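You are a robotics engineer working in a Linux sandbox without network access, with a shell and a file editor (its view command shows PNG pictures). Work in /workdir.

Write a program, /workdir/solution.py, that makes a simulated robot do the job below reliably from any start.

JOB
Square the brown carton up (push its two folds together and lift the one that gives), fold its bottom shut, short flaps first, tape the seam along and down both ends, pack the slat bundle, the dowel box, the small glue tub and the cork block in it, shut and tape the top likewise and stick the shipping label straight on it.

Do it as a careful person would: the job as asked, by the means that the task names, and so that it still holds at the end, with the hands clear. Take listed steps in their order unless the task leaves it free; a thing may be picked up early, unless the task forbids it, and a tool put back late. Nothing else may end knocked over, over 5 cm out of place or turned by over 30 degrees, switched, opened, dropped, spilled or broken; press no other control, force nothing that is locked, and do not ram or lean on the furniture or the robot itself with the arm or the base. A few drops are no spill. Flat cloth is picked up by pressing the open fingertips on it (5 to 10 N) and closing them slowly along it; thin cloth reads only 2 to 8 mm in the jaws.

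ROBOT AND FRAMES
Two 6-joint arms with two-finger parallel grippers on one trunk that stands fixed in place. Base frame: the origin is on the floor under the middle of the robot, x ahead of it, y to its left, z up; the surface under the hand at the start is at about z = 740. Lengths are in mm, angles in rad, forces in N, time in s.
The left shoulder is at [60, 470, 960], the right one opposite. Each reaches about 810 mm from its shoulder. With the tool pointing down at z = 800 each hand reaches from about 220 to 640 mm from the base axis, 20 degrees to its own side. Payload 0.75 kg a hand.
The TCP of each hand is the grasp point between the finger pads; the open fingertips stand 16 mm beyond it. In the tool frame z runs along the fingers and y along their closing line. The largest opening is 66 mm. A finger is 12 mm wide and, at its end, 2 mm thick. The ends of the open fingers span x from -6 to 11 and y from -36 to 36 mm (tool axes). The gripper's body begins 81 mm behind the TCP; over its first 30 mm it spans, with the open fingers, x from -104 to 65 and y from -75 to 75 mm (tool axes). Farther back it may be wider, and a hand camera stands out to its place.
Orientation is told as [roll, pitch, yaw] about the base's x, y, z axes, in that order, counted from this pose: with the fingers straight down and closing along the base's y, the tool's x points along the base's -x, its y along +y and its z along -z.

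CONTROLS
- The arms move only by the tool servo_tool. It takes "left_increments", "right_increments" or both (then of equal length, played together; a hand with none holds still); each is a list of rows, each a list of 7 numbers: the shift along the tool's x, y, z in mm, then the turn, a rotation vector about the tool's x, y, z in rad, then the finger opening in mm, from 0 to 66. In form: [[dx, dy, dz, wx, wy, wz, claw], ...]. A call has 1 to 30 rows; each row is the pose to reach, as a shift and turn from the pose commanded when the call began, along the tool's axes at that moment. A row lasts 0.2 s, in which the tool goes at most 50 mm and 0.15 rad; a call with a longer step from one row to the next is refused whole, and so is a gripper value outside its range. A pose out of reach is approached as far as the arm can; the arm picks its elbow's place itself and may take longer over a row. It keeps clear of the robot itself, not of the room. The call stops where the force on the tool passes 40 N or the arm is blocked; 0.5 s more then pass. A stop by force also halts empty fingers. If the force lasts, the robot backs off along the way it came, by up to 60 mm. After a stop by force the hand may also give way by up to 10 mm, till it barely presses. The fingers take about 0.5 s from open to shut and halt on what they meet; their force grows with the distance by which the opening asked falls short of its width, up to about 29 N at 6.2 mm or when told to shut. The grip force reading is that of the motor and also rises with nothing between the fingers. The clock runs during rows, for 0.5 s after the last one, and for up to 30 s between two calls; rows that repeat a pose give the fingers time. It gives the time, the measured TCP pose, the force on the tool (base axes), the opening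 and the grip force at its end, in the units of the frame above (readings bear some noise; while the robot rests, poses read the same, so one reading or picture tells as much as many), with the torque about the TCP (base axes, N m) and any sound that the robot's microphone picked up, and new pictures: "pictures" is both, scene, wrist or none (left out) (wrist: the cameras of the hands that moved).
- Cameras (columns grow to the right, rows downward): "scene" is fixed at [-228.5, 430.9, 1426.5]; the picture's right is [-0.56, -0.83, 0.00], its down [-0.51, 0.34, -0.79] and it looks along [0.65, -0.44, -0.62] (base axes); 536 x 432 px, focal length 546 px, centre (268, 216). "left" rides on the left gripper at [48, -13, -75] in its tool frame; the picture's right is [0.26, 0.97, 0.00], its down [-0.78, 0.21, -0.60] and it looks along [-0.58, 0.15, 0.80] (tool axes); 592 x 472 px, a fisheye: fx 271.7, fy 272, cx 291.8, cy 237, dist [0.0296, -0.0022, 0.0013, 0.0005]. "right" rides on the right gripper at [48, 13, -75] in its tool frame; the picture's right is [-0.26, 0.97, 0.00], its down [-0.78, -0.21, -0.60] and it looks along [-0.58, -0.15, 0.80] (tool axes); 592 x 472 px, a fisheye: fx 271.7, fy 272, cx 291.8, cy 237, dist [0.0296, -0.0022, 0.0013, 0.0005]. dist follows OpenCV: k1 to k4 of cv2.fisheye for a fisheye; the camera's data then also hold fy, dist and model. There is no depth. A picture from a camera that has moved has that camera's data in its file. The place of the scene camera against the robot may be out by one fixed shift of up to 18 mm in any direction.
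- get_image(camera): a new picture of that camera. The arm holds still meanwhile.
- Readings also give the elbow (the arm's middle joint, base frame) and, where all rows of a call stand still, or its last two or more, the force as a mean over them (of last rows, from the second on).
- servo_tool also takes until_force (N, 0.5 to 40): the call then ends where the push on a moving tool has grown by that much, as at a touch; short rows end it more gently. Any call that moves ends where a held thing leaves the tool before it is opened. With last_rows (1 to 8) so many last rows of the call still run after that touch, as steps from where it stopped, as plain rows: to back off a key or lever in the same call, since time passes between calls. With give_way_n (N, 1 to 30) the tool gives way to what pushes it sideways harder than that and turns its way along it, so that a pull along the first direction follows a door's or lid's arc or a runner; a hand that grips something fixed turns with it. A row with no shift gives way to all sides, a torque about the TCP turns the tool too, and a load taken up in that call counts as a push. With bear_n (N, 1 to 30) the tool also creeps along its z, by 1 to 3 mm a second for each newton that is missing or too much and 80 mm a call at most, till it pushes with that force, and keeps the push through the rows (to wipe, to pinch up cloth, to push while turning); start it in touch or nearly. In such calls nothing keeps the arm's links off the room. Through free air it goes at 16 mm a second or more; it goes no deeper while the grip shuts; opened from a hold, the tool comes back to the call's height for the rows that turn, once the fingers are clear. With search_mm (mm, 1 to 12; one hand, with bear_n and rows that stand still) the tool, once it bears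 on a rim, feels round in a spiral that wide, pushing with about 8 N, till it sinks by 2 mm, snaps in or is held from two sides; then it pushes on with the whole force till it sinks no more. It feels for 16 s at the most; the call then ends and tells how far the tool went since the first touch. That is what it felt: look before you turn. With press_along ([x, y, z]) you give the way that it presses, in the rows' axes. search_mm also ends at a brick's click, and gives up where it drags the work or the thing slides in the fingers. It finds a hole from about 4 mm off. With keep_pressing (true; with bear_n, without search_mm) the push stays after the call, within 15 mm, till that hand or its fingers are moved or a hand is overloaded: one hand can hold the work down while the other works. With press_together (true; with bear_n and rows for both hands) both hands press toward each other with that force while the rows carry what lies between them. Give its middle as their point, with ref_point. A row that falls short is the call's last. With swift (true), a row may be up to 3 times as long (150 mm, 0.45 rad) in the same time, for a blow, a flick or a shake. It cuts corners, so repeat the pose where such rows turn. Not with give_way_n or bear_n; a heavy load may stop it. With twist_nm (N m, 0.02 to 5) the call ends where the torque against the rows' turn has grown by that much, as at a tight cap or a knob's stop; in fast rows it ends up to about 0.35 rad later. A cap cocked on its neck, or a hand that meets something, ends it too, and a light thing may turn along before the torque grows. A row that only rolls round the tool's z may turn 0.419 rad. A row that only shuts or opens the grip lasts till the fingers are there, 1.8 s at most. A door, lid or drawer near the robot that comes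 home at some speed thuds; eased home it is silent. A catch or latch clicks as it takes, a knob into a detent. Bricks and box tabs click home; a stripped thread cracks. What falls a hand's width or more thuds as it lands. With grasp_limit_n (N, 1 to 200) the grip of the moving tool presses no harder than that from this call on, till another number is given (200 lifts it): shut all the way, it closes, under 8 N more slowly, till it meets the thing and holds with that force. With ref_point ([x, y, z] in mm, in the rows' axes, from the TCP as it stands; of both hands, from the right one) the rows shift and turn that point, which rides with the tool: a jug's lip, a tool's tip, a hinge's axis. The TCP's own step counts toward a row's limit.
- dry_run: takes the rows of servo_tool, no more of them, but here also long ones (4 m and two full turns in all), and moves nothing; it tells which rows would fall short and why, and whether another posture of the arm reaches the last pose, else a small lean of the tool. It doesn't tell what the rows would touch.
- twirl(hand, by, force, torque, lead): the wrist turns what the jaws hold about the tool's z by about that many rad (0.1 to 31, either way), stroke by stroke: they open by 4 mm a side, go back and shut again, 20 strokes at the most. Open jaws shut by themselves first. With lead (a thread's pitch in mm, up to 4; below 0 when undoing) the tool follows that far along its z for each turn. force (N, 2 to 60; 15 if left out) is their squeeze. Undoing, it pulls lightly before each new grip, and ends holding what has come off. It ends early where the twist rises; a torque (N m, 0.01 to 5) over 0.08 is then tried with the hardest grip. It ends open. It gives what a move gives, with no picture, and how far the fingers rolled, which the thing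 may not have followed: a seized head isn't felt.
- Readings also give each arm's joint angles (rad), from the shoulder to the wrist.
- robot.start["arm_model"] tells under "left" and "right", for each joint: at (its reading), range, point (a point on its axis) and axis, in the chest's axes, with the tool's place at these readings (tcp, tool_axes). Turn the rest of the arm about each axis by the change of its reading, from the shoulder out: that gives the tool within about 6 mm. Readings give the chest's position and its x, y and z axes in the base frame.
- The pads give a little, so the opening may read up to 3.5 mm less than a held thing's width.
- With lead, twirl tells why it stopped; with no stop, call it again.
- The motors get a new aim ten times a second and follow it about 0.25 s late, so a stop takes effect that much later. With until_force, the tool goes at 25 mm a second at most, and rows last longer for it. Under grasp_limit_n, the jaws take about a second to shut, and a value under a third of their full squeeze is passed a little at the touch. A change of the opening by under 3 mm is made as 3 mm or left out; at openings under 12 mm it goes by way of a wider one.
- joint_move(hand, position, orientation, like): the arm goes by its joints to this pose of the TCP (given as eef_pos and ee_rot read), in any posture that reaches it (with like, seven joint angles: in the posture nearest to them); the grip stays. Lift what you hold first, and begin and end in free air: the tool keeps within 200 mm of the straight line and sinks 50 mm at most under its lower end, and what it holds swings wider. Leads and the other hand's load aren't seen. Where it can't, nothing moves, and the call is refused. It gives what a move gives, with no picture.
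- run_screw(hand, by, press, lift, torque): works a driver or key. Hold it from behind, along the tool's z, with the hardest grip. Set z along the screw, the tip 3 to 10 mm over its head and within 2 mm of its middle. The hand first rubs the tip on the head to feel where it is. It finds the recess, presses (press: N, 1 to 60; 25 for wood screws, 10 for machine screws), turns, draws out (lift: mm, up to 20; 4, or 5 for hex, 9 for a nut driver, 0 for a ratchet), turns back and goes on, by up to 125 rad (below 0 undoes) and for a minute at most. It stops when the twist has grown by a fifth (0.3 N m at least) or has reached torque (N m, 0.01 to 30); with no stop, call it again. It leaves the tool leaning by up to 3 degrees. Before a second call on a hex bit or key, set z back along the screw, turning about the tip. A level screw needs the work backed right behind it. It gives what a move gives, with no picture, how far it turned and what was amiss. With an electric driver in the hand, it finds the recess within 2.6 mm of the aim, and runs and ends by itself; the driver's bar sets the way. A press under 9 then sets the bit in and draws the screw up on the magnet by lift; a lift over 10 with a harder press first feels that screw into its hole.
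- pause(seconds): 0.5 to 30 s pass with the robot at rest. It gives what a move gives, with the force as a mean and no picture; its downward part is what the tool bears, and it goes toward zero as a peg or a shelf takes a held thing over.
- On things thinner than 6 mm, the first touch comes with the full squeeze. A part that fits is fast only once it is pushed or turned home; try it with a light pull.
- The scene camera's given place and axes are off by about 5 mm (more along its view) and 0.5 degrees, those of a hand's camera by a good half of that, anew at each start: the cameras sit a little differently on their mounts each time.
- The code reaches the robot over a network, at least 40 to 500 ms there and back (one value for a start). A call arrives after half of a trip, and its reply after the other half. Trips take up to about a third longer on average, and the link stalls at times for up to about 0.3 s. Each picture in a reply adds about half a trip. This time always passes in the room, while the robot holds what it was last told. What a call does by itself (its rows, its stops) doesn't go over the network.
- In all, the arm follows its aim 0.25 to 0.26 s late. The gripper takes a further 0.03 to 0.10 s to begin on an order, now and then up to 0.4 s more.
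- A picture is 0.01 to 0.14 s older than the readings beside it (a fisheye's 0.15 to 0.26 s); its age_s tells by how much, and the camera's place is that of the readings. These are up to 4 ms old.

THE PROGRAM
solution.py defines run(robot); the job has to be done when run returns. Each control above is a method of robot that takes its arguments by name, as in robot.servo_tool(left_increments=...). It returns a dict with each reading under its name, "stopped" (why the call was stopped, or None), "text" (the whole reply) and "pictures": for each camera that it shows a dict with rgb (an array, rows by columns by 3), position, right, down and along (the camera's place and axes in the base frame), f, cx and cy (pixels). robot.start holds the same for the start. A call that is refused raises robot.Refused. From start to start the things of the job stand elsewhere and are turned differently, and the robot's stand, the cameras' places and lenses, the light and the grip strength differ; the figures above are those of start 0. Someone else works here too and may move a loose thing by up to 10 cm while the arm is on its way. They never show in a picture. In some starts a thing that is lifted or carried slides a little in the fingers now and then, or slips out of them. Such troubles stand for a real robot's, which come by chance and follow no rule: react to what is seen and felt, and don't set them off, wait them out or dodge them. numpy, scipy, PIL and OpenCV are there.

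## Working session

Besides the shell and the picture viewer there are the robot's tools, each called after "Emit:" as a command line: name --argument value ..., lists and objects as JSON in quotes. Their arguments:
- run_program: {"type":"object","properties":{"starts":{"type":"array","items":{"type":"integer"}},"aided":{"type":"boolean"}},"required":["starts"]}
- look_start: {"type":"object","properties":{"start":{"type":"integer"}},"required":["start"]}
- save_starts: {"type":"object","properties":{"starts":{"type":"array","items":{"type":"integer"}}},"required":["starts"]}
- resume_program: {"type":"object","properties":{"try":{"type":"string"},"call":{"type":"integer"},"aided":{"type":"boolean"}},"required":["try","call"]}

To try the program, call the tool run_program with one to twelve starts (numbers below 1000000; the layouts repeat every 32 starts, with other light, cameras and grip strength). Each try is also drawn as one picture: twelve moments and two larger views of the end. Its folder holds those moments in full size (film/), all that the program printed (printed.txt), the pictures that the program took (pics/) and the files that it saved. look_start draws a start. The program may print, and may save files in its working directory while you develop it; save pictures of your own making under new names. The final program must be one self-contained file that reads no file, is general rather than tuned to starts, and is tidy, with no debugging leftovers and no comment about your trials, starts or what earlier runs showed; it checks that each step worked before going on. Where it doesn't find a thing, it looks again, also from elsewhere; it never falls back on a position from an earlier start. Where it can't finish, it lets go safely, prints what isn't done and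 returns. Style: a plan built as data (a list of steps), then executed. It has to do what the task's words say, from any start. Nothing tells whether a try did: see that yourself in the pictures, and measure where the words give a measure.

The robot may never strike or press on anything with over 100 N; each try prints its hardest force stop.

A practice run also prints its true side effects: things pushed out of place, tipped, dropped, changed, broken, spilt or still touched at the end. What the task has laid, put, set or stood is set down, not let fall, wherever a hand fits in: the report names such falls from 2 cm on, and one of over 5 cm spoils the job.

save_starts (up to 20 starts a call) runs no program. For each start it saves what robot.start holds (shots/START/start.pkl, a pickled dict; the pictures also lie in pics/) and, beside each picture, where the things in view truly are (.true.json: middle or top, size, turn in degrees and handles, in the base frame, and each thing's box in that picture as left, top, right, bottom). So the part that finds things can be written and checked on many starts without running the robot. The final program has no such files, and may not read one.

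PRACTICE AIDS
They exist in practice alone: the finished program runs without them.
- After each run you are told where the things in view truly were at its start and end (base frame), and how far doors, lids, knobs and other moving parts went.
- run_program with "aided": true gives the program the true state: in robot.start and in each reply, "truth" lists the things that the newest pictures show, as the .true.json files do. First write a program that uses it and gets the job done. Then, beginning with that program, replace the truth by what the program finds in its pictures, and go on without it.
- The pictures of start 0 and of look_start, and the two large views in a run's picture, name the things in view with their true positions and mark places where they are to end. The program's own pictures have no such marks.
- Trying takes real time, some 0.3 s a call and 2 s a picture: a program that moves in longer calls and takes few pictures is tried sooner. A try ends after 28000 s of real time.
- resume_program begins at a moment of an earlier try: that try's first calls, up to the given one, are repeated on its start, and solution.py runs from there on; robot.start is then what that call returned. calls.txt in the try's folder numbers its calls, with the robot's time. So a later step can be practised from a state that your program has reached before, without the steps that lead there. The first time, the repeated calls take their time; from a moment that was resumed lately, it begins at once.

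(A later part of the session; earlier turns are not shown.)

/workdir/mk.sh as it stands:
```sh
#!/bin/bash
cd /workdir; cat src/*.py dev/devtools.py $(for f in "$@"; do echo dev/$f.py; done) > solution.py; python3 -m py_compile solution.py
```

```bash
cd /workdir && sed -n 330,729p src/i_steps.py
```

```text
def slide_to_work(job):
    goal = at_work(job.carton.T[2, 3] - TABLE)
    if not near(job.carton.T, goal) and not job.carton.trapped:
        carry(job, [blend(job.carton.T, goal, t) for t in (0.5, 1)])
        require(near(job.carton.T, goal, 25, 8), "the carton is not at the work place")


def fold_short_flaps(job):
    """Creases both short flaps; the right hand stays on the far one."""
    robot, angles = job.robot, np.linspace(0, 93, 9)
    left, right = robot.arms
    if job.carton.trapped:
        return

    def ways(carton):
        carton = carton.changed(corner=90)
        return ({left: short_flap_paths(carton, 3, angles), right: short_flap_paths(carton, 1, angles)},
                [carton.folded(angle) for angle in (0, 0, *angles)])

    paths = approach(job, ways)
    robot.move(paths, step=7)
    robot.call("pause", seconds=15)
    robot.go(left, *paths[left][-2:-5:-1], (paths[left][-5][0], 0 * Z), backed(paths[left][-5], 40), step=10, hold=1)
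    carton = job.carton.changed(corner=np.clip(job.carton.corner, 87, 93))
    flaps = job.observe(carton.folded(94, *carton.flaps[[0, 2]], 55), flaps=(3, 25, 3, 25)).flaps
    require(flaps[1] > 75 and flaps[3] > 30, "the short flaps are not folded")


def lever(job, i):
    """Tips a long flap over the short ones with the left hand; gives a function that takes the hand away again."""
    robot, left = job.robot, job.robot.left

    def ways(carton):
        angles = [0] * 7 + [35] * 4 + [20] * 2 + [8] * 4
        return {left: lever_paths(carton, i)}, [carton.folded(90, *(angle, -5)[::1 - i]) for angle in angles]

    path, hinge = approach(job, ways)[left], job.carton.hinge(i)
    robot.go(left, *path[:-7], step=6, hold=2)

    def leave():
        moved = job.carton.hinge(i) @ inv(hinge)
        robot.go(left, *((moved @ T, *rest) for T, *rest in path[-7:]), step=7)

    return leave


def tuck_front_flap(job):
    """Bends the front flap a little over the far short flap, if the carton's skew lets that rise into its way."""
    if job.carton.corner > 89 and not job.carton.trapped:
        leave = lever(job, 2)
        job.robot.call("pause", seconds=15)
        job.observe(job.carton.folded(96, job.carton.flaps[0], 38))
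        leave()
        job.observe(job.carton.folded(96, job.carton.flaps[0], 13, 68), flaps=(3, 3, 8, 10))


def fold_front_flap(job):
    """Folds the front flap and holds it down; meanwhile the tipped back flap keeps the short flaps from rising."""
    robot = job.robot
    left, right = robot.arms
    if job.carton.shut:
        return
    leave = None if job.carton.trapped else lever(job, 0)
    if leave:
        withdraw(robot, right, 40)
        outcomes = (job.carton.folded(far, back, job.carton.flaps[2], 92) for far, back in ((88, 33), (55, 25), (55, 5)))
        flaps = job.observe(*outcomes, flaps=(4, 3, 3, 0)).flaps
        require(flaps[0] > 18 and flaps[1] > 70, "the back flap does not keep the short flaps down")
    angles = np.linspace(job.carton.flaps[2], 90, 10)

    def ways(carton):
        return {right: front_flap_paths(carton, angles)}, [carton.folded(90, 35, a) for a in (*angles[[0, 0]], *angles)]

    path = approach(job, ways)[right]
    robot.move({right: path, left: [left.push - bool(leave) * push * (1, 1, 0) for _, _, push in path]}, step=7)
    robot.go(right, -22 * Z)
    outcomes = (job.carton.folded(90, job.carton.flaps[0], angle) for angle in (90, angles[0]))
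    require(job.observe(*outcomes, flaps=(3, 0, 3, 0)).flaps[2] > 75, "the front flap does not go down")
    if leave:
        leave()
        job.carton = job.carton.folded(90, 13, 90)


def fold_back_flap(job):
    """Folds the back flap; then the left hand holds both long flaps down."""
    robot, angles = job.robot, np.linspace(max(job.carton.flaps[0] - 13, 0), 90, 10)
    left, right = robot.arms
    if job.carton.shut:
        look_at_tape(job)
        return

    def ways(carton):
        return ({left: back_flap_paths(carton.folded(90, angles[0]), angles)},
                [carton.folded(90, a, 90) for a in (*angles[[0, 0]], *angles, 90, 90)])

    paths = approach(job, ways)
    paths[right] = [right.push - push * (1, 1, 0) for _, _, push in paths[left]]
    robot.move(paths, step=7, hold=2)
    withdraw(robot, right)
    outcomes = (job.carton.folded(90, *angles) for angles in ((90, 90), (90, 50), (50, 90), (50, 50), (13, 50)))
    require(job.observe(*outcomes, flaps=(3, 0, 3, 0)).shut, "the long flaps do not stay down")
    job.bare = np.ones(len(TAPE_TRACK), bool)


def pick(job, arm, name, ways, hold):
    """Takes a thing up; ways gives the paths down to it, and hold is the tool's pose in the thing's axes."""
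    robot = job.robot
    for _ in range(7):
        if arm in job.held:
            return
        T = locate(job, arm, name)
        path = enter(job, arm, ways(T), without=name, enough=10)
        if not job.spot(name, job.glance(arm)) or not near(job.things[name], T):
            continue
        job.homes.setdefault(name, job.things[name])
        path = [(job.things[name] @ inv(T) @ tool, opening) for tool, opening in path]
        for waypoint in path[1:]:
            robot.go(arm, waypoint, step=12, hold=2)
            robot.settle(arm)
        robot.go(arm, 0.0, hold=6, grasp_limit_n=SQUEEZES[name])
        print('  grip', name, arm.width, arm.squeeze, (arm.now - arm.aim)[:3, 3].round(1))  #dev
        job.take(arm, name, inv(hold), path)
        try:
            if abs(arm.width - GRIP_WIDTHS[name]) < 7:
                robot.go(arm, path[1][0], path[0][0], step=10, hold=1)
                continue
        except Slip:
            pass
        job.let_go(arm, path[0][1])
        robot.go(arm, path[0])
    raise Failure(f"the {name} does not stay in the hand")


def set_down(job, arm, paths, opening=None):
    """Lowers what the hand holds along one of these paths, lets go of it and returns the way it came."""
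    robot = job.robot
    path = enter(job, arm, [[(T, 0.0) for T, _ in path] for path in paths], enough=10)
    slid = path[-1][0][:3, :3] @ (job.first_grips[arm] @ inv(job.see_grip(arm)))[:3, 3]
    poses = [shift(slid) @ T for T, _ in path]
    try:
        robot.go(arm, *poses[:-1], step=15, hold=2)
        robot.settle(arm)
        robot.go(arm, poses[-1], step=6, hold=2)
    except Slip:
        poses = [T for T in poses if T[2, 3] > arm.now[2, 3]] + [arm.now]
    print('  down', I(slid), '|', I((arm.now - arm.aim)[:3, 3]))  #dev
    job.let_go(arm, opening or paths[0][0][1])
    robot.go(arm, *poses[-2::-1], step=15, hold=1, grasp_limit_n=200)


def put_back(job):
    """Sets what the hands hold down where they took it."""
    for arm, (name, _) in list(job.held.items()):
        set_down(job, arm, [job.ways_back[arm]])
        if name in job.things:
            locate(job, arm, name)


def take_gun(job):
    pick(job, job.robot.right, "gun", gun_paths, GUN_HOLD)


def pin(job):
    """The left hand pins the shut carton to the table, out of the gun's way."""
    left = job.robot.left
    job.robot.go(left, *approach(job, lambda carton: ({left: pin_paths(carton)}, ()))[left], step=8, hold=1)


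def guide_roller(job, *places):
    """Takes the gun's roller through these places; gives what is heard meanwhile."""
    robot, right = job.robot, job.robot.right
    robot.heard = ""
    robot.go(right, *(roller_at(job.carton, job.held[right][1], *place) for place in places), step=5, hold=3)
    if not right.push.any():
        robot.settle(right, within=3)
    'DRY' in globals() or print('  s', I(places[-1]), '|', I((right.now - right.aim)[:3, 3] @ job.carton.T[:3, :3]), right.width, robot.heard.replace('heard: ', ' '))  #dev
    return robot.heard


def lay_tape(job, start, end, push, rips):
    """Presses tape on from one place of the roller to another, harder each time until it is heard to unroll."""
    start, end, push = vec(*start), vec(*end), vec(*push)
    off, heard = np.r_[-12 * unit(push), 0], ""
    for force in (push, 1.25 * push, 1.5 * push):
        guide_roller(job, start + off)
        job.observe()
        job.see_grip(job.robot.right)
        guide_roller(job, start + off)
        heard += guide_roller(job, start, (*start, *force), (*end, *force))
        guide_roller(job, end, end + off)
        if heard.count("rip") >= rips:
            break


def tape_seam(job):
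    """Tapes up the far wall, along the seam and down the near wall, and tips the gun onto its blade."""
    robot, bare = job.robot, job.bare
    left, right = robot.arms
    if not bare.any():
        return
    take_gun(job)
    if not left.push.any():
        pin(job)
    outline = [(145, -8, -9), (130, 72, 0), (35, 59, 10)]
    enter(job, right, [[roller_at(job.carton, job.held[right][1], *place) for place in outline]])
    lay_tape(job, (126, -8, -9), (126, 40, -9), (-10, 0), bare[:2].sum())
    guide_roller(job, (134, 72, 0))
    lay_tape(job, (94, 59, 8), (28, 59, 10), (0, -14), bare[2:5].sum())
    withdraw(robot, left)
    pin(job)
    lay_tape(job, (28, 59, 10), (-106, 59, 12), (0, -14), bare[5:9].sum())
    guide_roller(job, (-134, 68, 45))
    lay_tape(job, (-126, 42, 67), (-126, 0, 67), (8, 0), bare[9:].sum())
    guide_roller(job, (-126, 2, 67), (-126, 2, 67, 8))
    cut = any("snap" in guide_roller(job, (-126, 2, tilt, force)) for tilt, force in ((46, 8), (40, 10), (34, 13)))
    away = (-150, 0, 40), (-145, 85, 36), (60, 120, 10)
    robot.go(right, *(roller_at(job.carton, job.held[right][1], *place) for place in away), step=12)
    withdraw(robot, left)
    require(cut or not bare.all(), "the tape is not cut")


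def look_at_tape(job):
    """Looks at the seam from both ends and notes where it is still bare."""
    job.bare = True
    for aside in (0, 0.6, -0.6):
        for arm, x in zip(job.robot.arms, (-1, 1)):
            watch(job, arm, apply(job.carton.T, (x * LENGTH / 2, 0, 30)), 260, job.carton.T[:3, :3] @ (x, aside, 0))
        carton = job.observe()
        contrast = tape_contrast(job.views, carton)
        print('  tape', I(contrast))  #dev
        job.bare &= contrast < 24
        if not job.bare.any():
            break


def check_tape(job):
    look_at_tape(job)
    require(not job.bare.any(), "the tape does not cover the whole seam")


def turn_over(job):
    """Squeezes the carton between both hands, rolls it over and sets it on its bottom at the packing place."""
    robot = job.robot
    left, right = robot.arms
    if job.carton.flaps[4] > 45:
        return
    air, goal = planar(420, 0, -24, TABLE + 220), shift(0, 0, 1) @ at_packing().T @ turn(Y, 180)

    def ways(carton, sense):
        rolls = [air @ turn(Y, sense * angle, -30 * Z) for angle in range(0, 181, 30)]
        poses = [carton.T, carton.T, blend(shift(0, 0, 40) @ carton.T, air, 0.2), *rolls, shift(0, 0, 50) @ goal, goal, goal]
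        cartons = [carton.changed(T=T) for T in poses]
        return {left: [squeeze_path(cartons, 1, 0.0, (0.7, aside)) for aside in (0, 0.3, -0.3)],
                right: [squeeze_path(cartons, -1, 32.0, slant, -sense * roll)
                        for slant in ((0.08, 0.04), (0.12, 0), (0.09, 0.1)) for roll in (90, 105, 120, 75, -90)]}, cartons

    sense = max((1, -1), key=lambda sense: margin_of(job, *ways(job.carton, sense)))
    paths = approach(job, lambda carton: ways(carton, sense), enough=12)
    job.mishaps = [job.carton.changed(T=goal).turned_over().turned_round(), job.carton]
    robot.move({arm: [path[0], path[1][0], *np.linspace(0 * Z, path[1][2], 8)] for arm, path in paths.items()}, step=6, hold=2)
    robot.move(part(paths, 2, -1), step=10, hold=2)
    robot.move({arm: [*np.linspace(arm.push, 0 * Z, 8), path[-1]] for arm, path in paths.items()}, step=8, hold=1)
    for arm in robot.arms:
        withdraw(robot, arm)
    require(job.observe(*job.mishaps).flaps[4] > 45, "the carton has not turned over")
    job.mishaps = []


def seen_inside(job, name):
    """Whether the item is seen in the carton, below its rim, at once or from another side."""
    (height, parts), carton = LOOKS[name], job.carton
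    for arm in (None, *job.robot.arms):
        if arm:
            watch(job, arm, carton.T[:3, 3] + 60 * Z, 260)
        views, guesses = job.glance(*job.robot.arms), [job.things[name]]
        for below in (5, 37):
            guesses += search(views, (height + below, parts), carton.T, np.arange(-82.5, 91, 7.5), carton.boxes())
        fits = [fit_thing(views, name, T, STOWED, carton.boxes()) for T in guesses]
        print('  in', name, *[f'{share:.2f}' + '*' * (not carton.holds(T, 36)) for _, share, T in fits])  #dev
        if any(share > 0.42 and carton.holds(T, 36) for _, share, T in fits):
            return True
    return False


def pack(job, name):
    left, offset = job.robot.left, SLOTS[name][3]
    park(job, job.robot.right)
    if left in job.held or not job.carton.holds(job.things[name], 120):
        if left not in job.held and packing_margin(job, name, locate(job, left, name), 13) < 2:
            move_item(job, name, work_room())
        pick(job, left, name, lambda T: grasp_paths(name, T, PACK_LEAN, 13, offset), top_hold(name, PACK_LEAN, offset))
        path = approach(job, lambda carton: ({left: [stow_path(carton, name, *SLOTS[name])]}, ()), enough=10)[left]
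        set_down(job, left, [path], min(left.width + 14, 66.0))
        peek(job, name)  #dev
    outside = not seen_inside(job, name) and job.spot(name, job.glance(*job.robot.arms), anywhere=True)
    require(not outside, f"the {name} is not in the carton")
    del job.things[name]


def label_places(carton):
    return [carton.T @ planar(0, -34, yaw, HEIGHT / 2 + 2) for yaw in (90, -90)]


def take_label(job):
    robot, right = job.robot, job.robot.right
    holds = [hold for hold in label_holds()
             if any(margin_of(job, {right: label_paths(T, [hold])}) > 6 for T in label_places(job.carton))]
    for _ in range(6):
        if right in job.held:
            park(job, right)
            dark, seen = colour_misses(job.glance(right), boxes_of("label", job.things["feeder"]), ["white"], ())
            print('  feeder', dark, seen)  #dev
            if dark[0] >= 0.5 * seen[0]:
                return
            job.let_go(right, 26.0)
        T = locate(job, right, "feeder")
        number = reach(job, {right: label_paths(T, holds)}, without="feeder", enough=10)[right]
        job.spot("feeder", job.glance(right))
        if near(job.things["feeder"], T):
            path = label_paths(job.things["feeder"], holds)[number]
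            for waypoint in path[:2]:
                robot.go(right, waypoint, step=10, hold=2)
                robot.settle(right)
            robot.go(right, 0.0, hold=5)
            job.take(right, "label", inv(holds[number]), path[:0:-1])
            robot.go(right, path[2], step=6, hold=2)
    raise Failure("the label does not come off the feeder")


def see_label(job, T):
    """The pose of the label, if it is seen lying level near T."""
    views = job.glance(*job.robot.arms, balls=arm_balls)
    guesses = [T, *search(views, (T[2, 3] - TABLE, LOOKS["label"][1]), T, np.arange(-84, 91, 6), job.boxes())]
    _, share, seen = best(fit_thing(views, "label", guess, STOWED) for guess in guesses if gap(guess, T)[0] < 110)
    print('  label', round(share, 2), I((inv(T) @ seen)[:3, 3]), I(np.degrees(rotvec(inv(T) @ seen))))  #dev
    return upright(seen, T[2, 3]) if share > 0.42 else None


def tack_label(job):
    """Lines the label up just above its place and lays it on; the left hand tacks it down before the right lets go."""
    robot = job.robot
    left, right = robot.arms

    def ways(carton):
        return {right: [[(T, 0.0) for T, _ in path[::-1]] for place in label_places(carton)
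                        for path in label_paths(shift(0, 0, 6) @ place, [inv(job.held[right][1])])]}, ()

    watch(job, left, job.carton.T[:3, 3], 380)
    for last in (False, False, True):
        _, (down, _), (out, _) = approach(job, ways)[right]
        robot.go(right, shift(0, 0, 25) @ down, step=10, hold=2)
        robot.settle(right)
        meant = right.aim @ job.held[right][1]
        seen = see_label(job, meant)
        if last or seen is None or near(seen, meant, 6, 2):
            break
        job.hold(right, "label", inv(right.aim) @ seen)
    robot.go(right, down, step=5, hold=2)
    right.cargo = right.cargo[:0]
    tack = enter(job, left, press_paths(shift(0, 0, -31) @ meant, [(0, 25)]))
    robot.go(left, *tack[:4], step=6, hold=2)
    job.let_go(right, (shift(0, 0, 6) @ down, 12.0))
    robot.go(right, shift(0, 0, 7) @ out, step=6)
    withdraw(robot, right, 40)
    robot.go(left, *tack[4:], step=6)


def press_label(job):
    robot, spots = job.robot, list(itertools.product((-18, 18), range(-44, 45, 22)))
    left, right = robot.arms
    watch(job, right, job.carton.T[:3, 3], 430)
    robot.move(approach(job, lambda carton: ({left: press_paths(label_places(carton)[1], spots)}, ())), step=8)
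    withdraw(robot, left)
    peek(job, 'label')  #dev
    place = label_places(job.observe())[1]
    seen = see_label(job, place)
    require(seen is not None and near(seen, place, 25, 8), "the label is not straight on the carton")


def return_gun(job):
    """Puts the gun where it lay at first, having pushed the carton away from there."""
    robot, right, home = job.robot, job.robot.right, job.homes["gun"]
    put_back(job)
    if near(locate(job, right, "gun"), home, 25, 12):
        return
    goal = at_work(job.carton.T[2, 3] - TABLE) @ shift(0, 140, 0)

    def ways(carton):
        cartons = [carton.changed(T=blend(carton.T, goal, t)) for t in (0, 0, 0, 1)]
        return {right: shove_paths(cartons)}, cartons

    needed = np.r_[balls_of("gun", home), hand_balls(home @ GUN_HOLD, 44)]
    if Solids([job.carton.hull()]).distance(needed) < 25 and not near(job.carton.T, goal, 50, 90):
        robot.move(approach(job, ways), step=10)
        withdraw(robot, right)
        job.observe(job.carton.changed(T=goal))
    take_gun(job)
    set_down(job, right, gun_paths(home))
    require(near(locate(job, right, "gun"), home, 25, 12), "the gun is not in its place")
```

```bash
cd /workdir && cat dev/devtools.py dev/rep.py dev/y1.py f.py; sleep 200; cat /tmp/dc.txt
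```

```text
import pickle, os, glob, time, traceback
np.set_printoptions(precision=2, suppress=True, linewidth=200)
LOG = []; TRUTH = {}; DEV = dict(calls=0, quiet=True, time=0)
_call = Robot.call
def _devcall(self, control, **a):
    try: r = _call(self, control, **a)
    except Refusal as e:
        print('  REFUSED', DEV['calls'], control, str(e)[:330 if DEV.get('ref') != str(e) else 20], np.round(a.get('like', 0), 2)); DEV['ref'] = str(e); raise
    DEV['calls'] += 1
    DEV['time'] = r.get('time', DEV['time'])
    for t in r.get('truth') or []: TRUTH[t['name']] = dict(t, seen=DEV['calls'])
    extra = [l for l in r['text'].split('\n') if not l.startswith(('left_', 'right_', 'time', 'chest', 'taken', 'stops so far', 'heard: rip', 'left joints', 'right joints'))]
    extra += [l for l in r['text'].split('\n') if l.startswith(('left_', 'right_')) and l.split(':')[0].split('_', 1)[1] not in ('eef_pos', 'ee_rot', 'contact_force', 'mean force', 'ft_torque', 'width', 'gripper_force', 'joint angles', 'elbow')]
    if extra or r['stopped']: print('  !', DEV['calls'], *[e.split('; the commanded')[0] for e in extra])
    if r['stopped'] and 'held thing' not in r['stopped']: st('   stop', *self.arms)
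    return r
Robot.call = _devcall
_play = Robot.play
def _devplay(self, tracks, **o):
    before = {a.name: a.q for a in tracks}
    r = _play(self, tracks, **o)
    LOG.append(('play', DEV['calls'], {a.name: dict(q0=before[a.name], rows=np.array([x[0] for x in tracks[a]]), trim=a.trim.copy(), q=a.joints + a.offset, now=a.now, aim=a.aim, force=a.force, torque=a.torque, width=a.width, stopped=r) for a in tracks}))
    return r
Robot.play = _devplay
_look = Robot.look
def _devlook(self, arm=None):
    v = _look(self, arm)
    LOG.append(('view', DEV['calls'], dict({k: x for k, x in vars(v).items() if k != 'arm'}, name=arm.name if arm else 'scene', truth=dict(TRUTH), step=DEV.get('step'), hands={a.name: (a.now, a.joints + a.offset, a.width) for a in self.arms})))
    return v
Robot.look = _devlook
def st(tag, *arms):
    for a in arms:
        print(f"{tag} #{DEV['calls']} {a.name[0]}", a.now[:3, 3].round(0), 'err', (a.now - a.aim)[:3, 3].round(1), np.degrees(rotvec(a.now @ inv(a.aim))).round(1), 'F', a.force.round(0), 'w', a.width, a.squeeze)
def tr(tag='', *more):
    o = []
    for n, t in TRUTH.items():
        if t['seen'] < DEV['calls']: continue
        if 'now' in t: o.append(''.join(w[0] for w in n.split()[2:]) + f"={t['now']:.0f}")
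        elif n == 'brown carton' or any(m in n for m in more): o.insert(0, f"{n.split()[-1]} {t['centre']} yaw {t['yaw']} tilt {t['tilt']}")
    print('  T', tag, f"#{DEV['calls']}", ' '.join(o))
def dump_state(job):
    link = job.robot.link; job.robot.link = None
    try: s = pickle.dumps(_flat(job))
    finally: job.robot.link = link
    return s
def _flat(o, memo=None):
    memo = {} if memo is None else memo
    if type(o).__name__ in globals() and hasattr(o, '__dict__') and type(o) is globals()[type(o).__name__]:
        if id(o) in memo: return ('@ref', id(o))
        memo[id(o)] = 1; return ('@obj', id(o), type(o).__name__, {k: _flat(v, memo) for k, v in vars(o).items()})
    if isinstance(o, dict): return ('@dict', [(_flat(k, memo), _flat(v, memo)) for k, v in o.items()])
    if isinstance(o, (list, tuple)): return ('@seq', type(o), [_flat(v, memo) for v in o])
    return o
def _unflat(o, memo):
    if not isinstance(o, tuple): return o
    if o[0] == '@ref': return memo[o[1]]
    if o[0] == '@dict': return {_unflat(k, memo): _unflat(v, memo) for k, v in o[1]}
    if o[0] == '@seq': return o[1](_unflat(v, memo) for v in o[2])
    x = memo[o[1]] = object.__new__(globals()[o[2]])
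    for k, v in o[3].items(): x.__dict__[k] = _unflat(v, memo)
    return x
def checkpoint(job, name):
    pickle.dump((dump_state(job), DEV['calls'], dict(TRUTH), name), open(f"ck_{DEV['time']:.1f}_{job.robot.right.reading[0, 3]:.0f}.pkl", 'wb'))
    print(f"CK {name} call {DEV['calls']} t={DEV['time']:.0f}")
def restore(link):
    """job and the name of the last finished step, if this is a resumed try"""
    for t in link.start.get('truth') or []: TRUTH[t['name']] = dict(t, seen=0)
    if link.start['time'] < 0.3: return None, None
    fs = [(abs(float(f.split('_')[-2]) + 1 - link.start['time']) // 1.6 + abs(float(f.split('_')[-1][:-4]) - link.start['right_eef_pos'][0]) // 2, -os.path.getmtime(f), f) for f in glob.glob('/workdir/runs/*/ck_*.pkl') if f.split('/')[-2].split('start')[1].split('_')[0] == os.getcwd().split('start')[1].split('_')[0]]
    f = min(fs); s, DEV['calls'], t, name = pickle.load(open(f[2], 'rb')); print('restored', f[2][14:], name, round(f[0], 2))
    for k, v in t.items(): TRUTH.setdefault(k, v)
    job = upgrade(_unflat(pickle.loads(s), {})); job.robot.link = link
    for a in job.robot.arms:
        a.read(link.start)
        for k in ('push', 'pushing'): a.__dict__.setdefault(k, np.zeros(3))
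        a.__dict__.setdefault('cargo', np.zeros((0, 4))); a.__dict__.setdefault('synced', False)
    return job, name
def run_steps(link, make, steps):
    job, done = restore(link)
    if job is None: job = make(link)
    names = steps.split()
    try:
        for s in names[names.index(done) + 1 if done else 0:]:
            DEV['step'] = s; globals()[s](job); checkpoint(job, s)
    except Failure as e: print('FAILURE', DEV['step'], e)
    except Exception: print(traceback.format_exc()[-900:])
    finally: pickle.dump(LOG, open('log.pkl', 'wb'))
import builtins
def print(*a, **k):
    with open('out.txt', 'a') as f: builtins.print(*a, file=f, **k)

NAMES = dict(slat='slat bundle', dowel='dowel box', tub='small glue tub', cork='cork block', gun='red tape gun', feeder='shipping label', label='shipping label')
FRAME = [np.eye(4)]
def true_pose(name):
    t = TRUTH[NAMES.get(name, name)]; return FRAME[0] @ pose(t['centre'], rot(Z, t['yaw']))
def fresh(name, n=2): return NAMES[name] in TRUTH and TRUTH[NAMES[name]]['seen'] >= DEV['calls'] - n
def explain(options, scenes, idle=None):
    tracks = []
    for arm, paths in options.items():
        rs = [rate(arm, p, scenes) for p in paths]; k = int(np.argmax([r[0] for r in rs])); m, qs = rs[k]; p = paths[k]
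        print(arm.name, [round(max(-99, r[0])) for r in rs][:16])
        if qs is None:
            print('   ', [max([round(ease(arm, q)) for q in arm.postures(w[0])], default=None) for w in p]); continue
        print('  ease', [round(ease(arm, q)) for q in qs]); print('  dist', [round(s.clearance(arm_balls(arm, q, w[1]))) for q, w, s in zip(qs, p, itertools.cycle(scenes))])
        d, n, B = min((s.distance(b[None]), n, tuple(b)) for n, (q, s) in enumerate(zip(qs, itertools.cycle(scenes))) for b in arm_balls(arm, q, 0)[len(FINGER_BALLS):]); print('  ball', round(d), n, np.round(B), apply(inv(arm.fk(qs[n])), B[:3]).round())
        tracks.append([loaded_balls(arm, q, w[1]) for q, w in zip(qs, p)])
    if idle and tracks: tracks.append([loaded_balls(idle, idle.q, idle.width)] * len(tracks[0]))
    if len(tracks) == 2: print('  hands', [round(d) for d in map(ball_distance, *tracks)])
def true_carton(since=3):
    fr = {n[13:]: t for n, t in TRUTH.items() if n.startswith('brown carton') and 'centre' in t and t['seen'] >= max(x['seen'] for x in TRUTH.values()) - since}
    sides = ['back', 'right', 'front', 'left']
    a = [180 - t['now'] if n == 'back wall' else t['now'] for n, t in fr.items() if n.endswith('wall')]
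    names = [s + ' wall' if s != 'front' else '' for s in sides] + [f'{s} {e} flap' for e in ('bottom', 'top') for s in sides]
    c = Carton(np.eye(4), np.mean(a) if a else 90, [TRUTH.get('brown carton ' + n, {}).get('now', 0) for n in names[4:]])
    P = np.array([(T[:3, 3], apply(FRAME[0], fr[n]['centre'])) for n, (T, _) in zip(names, c.boxes()) if n in fr]); m = P.mean(0)
    U, _, V = np.linalg.svd((P[:, 1] - m[1]).T @ (P[:, 0] - m[0])); R = U @ np.diag([1, 1, np.linalg.det(U @ V)]) @ V
    return c.changed(T=pose(m[1] - R @ m[0], R))
def nearest_telling(c, like): return min((c, c.turned_round(), c.turned_over(), c.turned_over().turned_round()), key=lambda k: gap(k.T, like.T)[1])
def I(a): return ' '.join(str(int(round(x))) for x in np.ravel(a))
def tell(c): return f"{I(c.T[:3, 3])} y{heading(c.T[:3, 0]):.0f} c{c.corner:.0f} [{I(c.flaps[:4])}]"
def safe(f):
    def g(*a):
        try: f(*a)
        except Exception as e: print('  ?', f.__name__, repr(e)[:60])
    return g
@safe
def report_all(job, views):
    print('\n  rise', job.robot.left.rise[2].round(1))
    if TRUTH:
        FRAME[0] = np.eye(4); ks = [k for k in job.things if NAMES.get(k) in TRUTH]
        P = np.array([(true_pose(k)[:2, 3], job.things[k][:2, 3]) for k in ks]); ok = norm(P[:, 0] - P[:, 1]) < 25; m = P[ok].mean(0); a, b = (P[ok] - m).transpose(1, 0, 2)
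        R = rot(Z, np.degrees(np.arctan2((a[:, 0] * b[:, 1] - a[:, 1] * b[:, 0]).sum(), (a * b).sum())))
        job.frame = FRAME[0] = pose(np.r_[m[1], 0] - R @ np.r_[m[0], 0], R)
        print('  found', *[f"{k} {norm((job.things[k] - true_pose(k))[:2, 3]):.1f}" for k in ks])
@safe
def report_carton(job, views, expected, result):
    s, share, c = result; o = f"  C#{DEV['calls']} {s:.0f} {share:.2f} {tell(c)}"
    LOG.append(('carton', DEV['calls'], dict(expected=[vars(e) for e in expected], got=vars(c), tints={v.arm.name if v.arm else 'scene': job.tints[v.arm] for v in views}, frame=FRAME[0])))
    if TRUTH:
        t = nearest_telling(true_carton(2), c); d = gap(t.T, c.T)
        o += f' e{d[0]:.1f}' if d[0] < 4 and d[1] < 2 and abs(t.corner - c.corner) < 3 and abs(t.flaps - c.flaps).max() < 7 else f' TRUE {tell(t)} {I(t.flaps[4:])} a{d[1]:.0f}'
    print(o)
@safe
def report_thing(job, name, score, share, T):
    o = f"  L#{DEV['calls']} {name} {score:.0f} {share:.2f} {I(T[:3, 3])} y{heading(T[:, 0]):.0f}"
    if TRUTH and fresh(name): G = true_pose(name); o += f" e {I((T - G)[:3, 3])} y{wrap(heading(T[:, 0]) - heading(G[:, 0]), 180) * (name != 'tub'):.0f}" + (' TILT' * (TRUTH[NAMES[name]]['tilt'] > 3))
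    print(o)
@safe
def report_grip(job, arm, score, share, T):
    name, grip = job.held[arm]; N = arm.now @ job.first_grips[arm]; D = inv(N) @ T
    o = f"  G#{DEV['calls']} {name} {score:.0f} {share:.2f} d {I(D[:3, 3])} r {np.degrees(rotvec(D)).round(1)} w{arm.width}"
    if TRUTH and fresh(name): o += f" true {I(apply(inv(N), true_pose(name)[:3, 3]))}"
    print(o)
@safe
def peek(job, name):
    if not TRUTH or 'DRY' in globals(): return
    job.robot.look(job.robot.right if job.held else job.robot.left); t = TRUTH[NAMES[name]]; G = true_pose(name)
    N = job.robot.right.now @ job.held[job.robot.right][1] if job.held else job.carton.T
    print('  P', name, fresh(name, 0), I(apply(inv(N), G[:3, 3])), 'yaw', round(wrap(heading(G[:, 0]) - heading(N[:, 0]), 360)), 'tilt', t['tilt'])
@safe
def rel(job, tag, *arms):
    if not TRUTH or 'DRY' in globals(): return
    R = job.carton.T[:3, :3]; job.robot.look(arms[0]); c = nearest_telling(true_carton(0), job.carton)
    print('  R', tag, *[I((a.now - a.aim)[:3, 3] @ R) + ';' for a in arms], tell(c))
def upgrade(job):
    FRAME[0] = getattr(job, 'frame', np.eye(4)); return job
def run(link):
    job, done = restore(link); job = job or Job(link); n0, k0 = map(int, done.split()[0].split('.')) if done else (0, -1)
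    def wrapped(n, k, step):
        def f(job):
            DEV['step'] = getattr(step, '__name__', None) or step.keywords['name']; c = DEV['calls']; step(job)
            if DEV['calls'] > c: checkpoint(job, f"{n}.{k} {DEV['step']}")
        return f
    try:
        for n, (title, steps) in list(enumerate(PLAN))[n0:STOP]:
            steps = [wrapped(n, k, s) for k, s in enumerate(steps)]
            if not any(succeeds(job, title, [wrapped(n, -1, start_afresh)] + steps if attempt else steps[(k0 + 1) * (n == n0):]) for attempt in range(TRIES)):
                succeeds(job, 'let go', [let_go_of_all, put_back]); print('NOT DONE', title); break
        else: print('ALL DONE', round(time.process_time()))
    except Exception: print('CRASH', traceback.format_exc()[-900:])
    finally: pickle.dump(LOG, open('log.pkl', 'wb'))
STOP = 99; TRIES = 2
"""f.py [run] [start] : compact view of out.txt files (anomalies only; A=1 for all)"""
import sys, glob, os, re
n = int(sys.argv[1]) if len(sys.argv) > 1 else max(int(d[:3]) for d in os.listdir('/workdir/runs'))
skip = os.environ.get('SKIP', '').split(',')
for d in sorted(glob.glob(f"/workdir/runs/{n:03d}_start{sys.argv[2] if len(sys.argv) > 2 else '*'}")):
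    o = ['\n==' + d[14:]]
    for l in open(d + '/out.txt'):
        l = re.sub(r' +', ' ', re.sub(r'array|np.float64|[][()]', '', l)).strip().replace('. ', ' '); w = l.split()
        if not w or w[0].split('#')[0] in skip: continue
        if not os.environ.get('A'):
            if w[0] == 'pick' and float(w[1]) > -0.5 or w[0] in ('rise', 'style') or l == 'slide 130' or 'heard: snap' in l: continue
            if w[0] == 'F' and min(map(float, w[2::3])) > .35: continue
            if w[0] == 'found' and max(map(float, w[2::2])) < 3: continue
            if w[0][:2] == 'C#' and 'TRUE' not in l and float(w[2]) > .42: continue
            if w[0][:2] == 'L#' and float(w[3]) > .4 and 'TILT' not in l and ('e' not in w or max(abs(int(x.strip('y'))) for x in w[w.index('e') + 1:]) < 4): continue
        if w[0] == 'CK': l = f"<{w[2]} {w[4]}>"
        o.append(l.replace('rip, ', 'r').replace('rip', 'r').replace('stopped in row', 'row')[:300])
    print(o[0]); print('; '.join(o[1:]))
```

```bash
cd /workdir && sleep 100; cat /tmp/dc.txt; pgrep -fa dryall
```

```text
0 |2: slide |5: 0 0 |12:
1 |1: spot gun 9.1 |5: 0 0 |7: spot tub 8.0 |12:
2 |1: spot slat 8.0 spot gun 10.0 |5: 0 0 |12:
3 |1: spot gun 5.3 |5: 0 0 |12:
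4 |1: spot slat 8.0 |5: 0 0 |8: spot cork 8.0 |12:
5 |1: spot slat 8.0 spot gun 2.3 |5: 0 0 |12:
6 |1: spot slat 8.0 spot gun 2.1 |5: 0 0 |12:
7 |1: spot gun 1.5 |2: slide |5: 0 0 |8: spot cork 8.0 |12:
8 |5: 0 0 |12:
9 |1: spot slat 8.0 spot gun 10.0 |5: 0 0 |12:
10 |1: spot gun 10.0 |5: 0 0 |12:
11 |1: spot slat 8.0 spot gun 9.5 |5: 0 0 |8: spot cork 8.0 |12:
12 |5: spot slat 8.0 0 0 |12:
13 |1: spot slat 7.0 spot gun 10.0 |5: 0 0 |12:
14 |5: 0 0 |8: spot cork 8.0 |12:
15 |1: spot gun 9.7 |5: 0 0 |7: spot tub 8.0 |12:
16 |1: spot dowel 8.0 spot gun 10.0 |5: 0 0 |12:
17 |1: spot gun 10.0 |2: slide |5: 0 0 |12:
18 |1: spot slat 8.0 spot gun 8.5 |2: slide |5: 0 0 |12:
19 |1: spot tub 8.0 |5: 0 0 |12:
20 |5: 0 0 |12:
21 |1: spot slat 2.5 |5: 0 0 |12:
22 |1: spot tub 8.0 spot gun 0.8 |5: 0 0 |12:
23 |1: spot tub 8.0 |5: 0 0 |12:
24 |1: spot gun 10.0 |5: spot slat 8.0 0 0 |12:
25 |5: 0 0 |12:
26 |1: spot cork 8.0 |5: 0 0 |12:
27 |1: spot gun 10.0 |5: spot slat 8.0 0 0 |12:
28 |5: 0 0 |12:
29 |1: spot dowel 5.8 |5: 0 0 |12:
30 |1: spot gun 10.0 |5: 0 0 |7: spot tub 8.0 |12:
31 |1: spot gun 10.0 |5: 0 0 |12:
```

```bash
cd /workdir && ./mk.sh rep y1 && tail -1 solution.py && ls runs | tail -5 && df -h /workdir | tail -1
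```

```text
STOP = 99; TRIES = 2
089_start39
090_start18
090_start30
090_start33
090_start37
/dev/vda        252G  8.7G   73G  11% /
```

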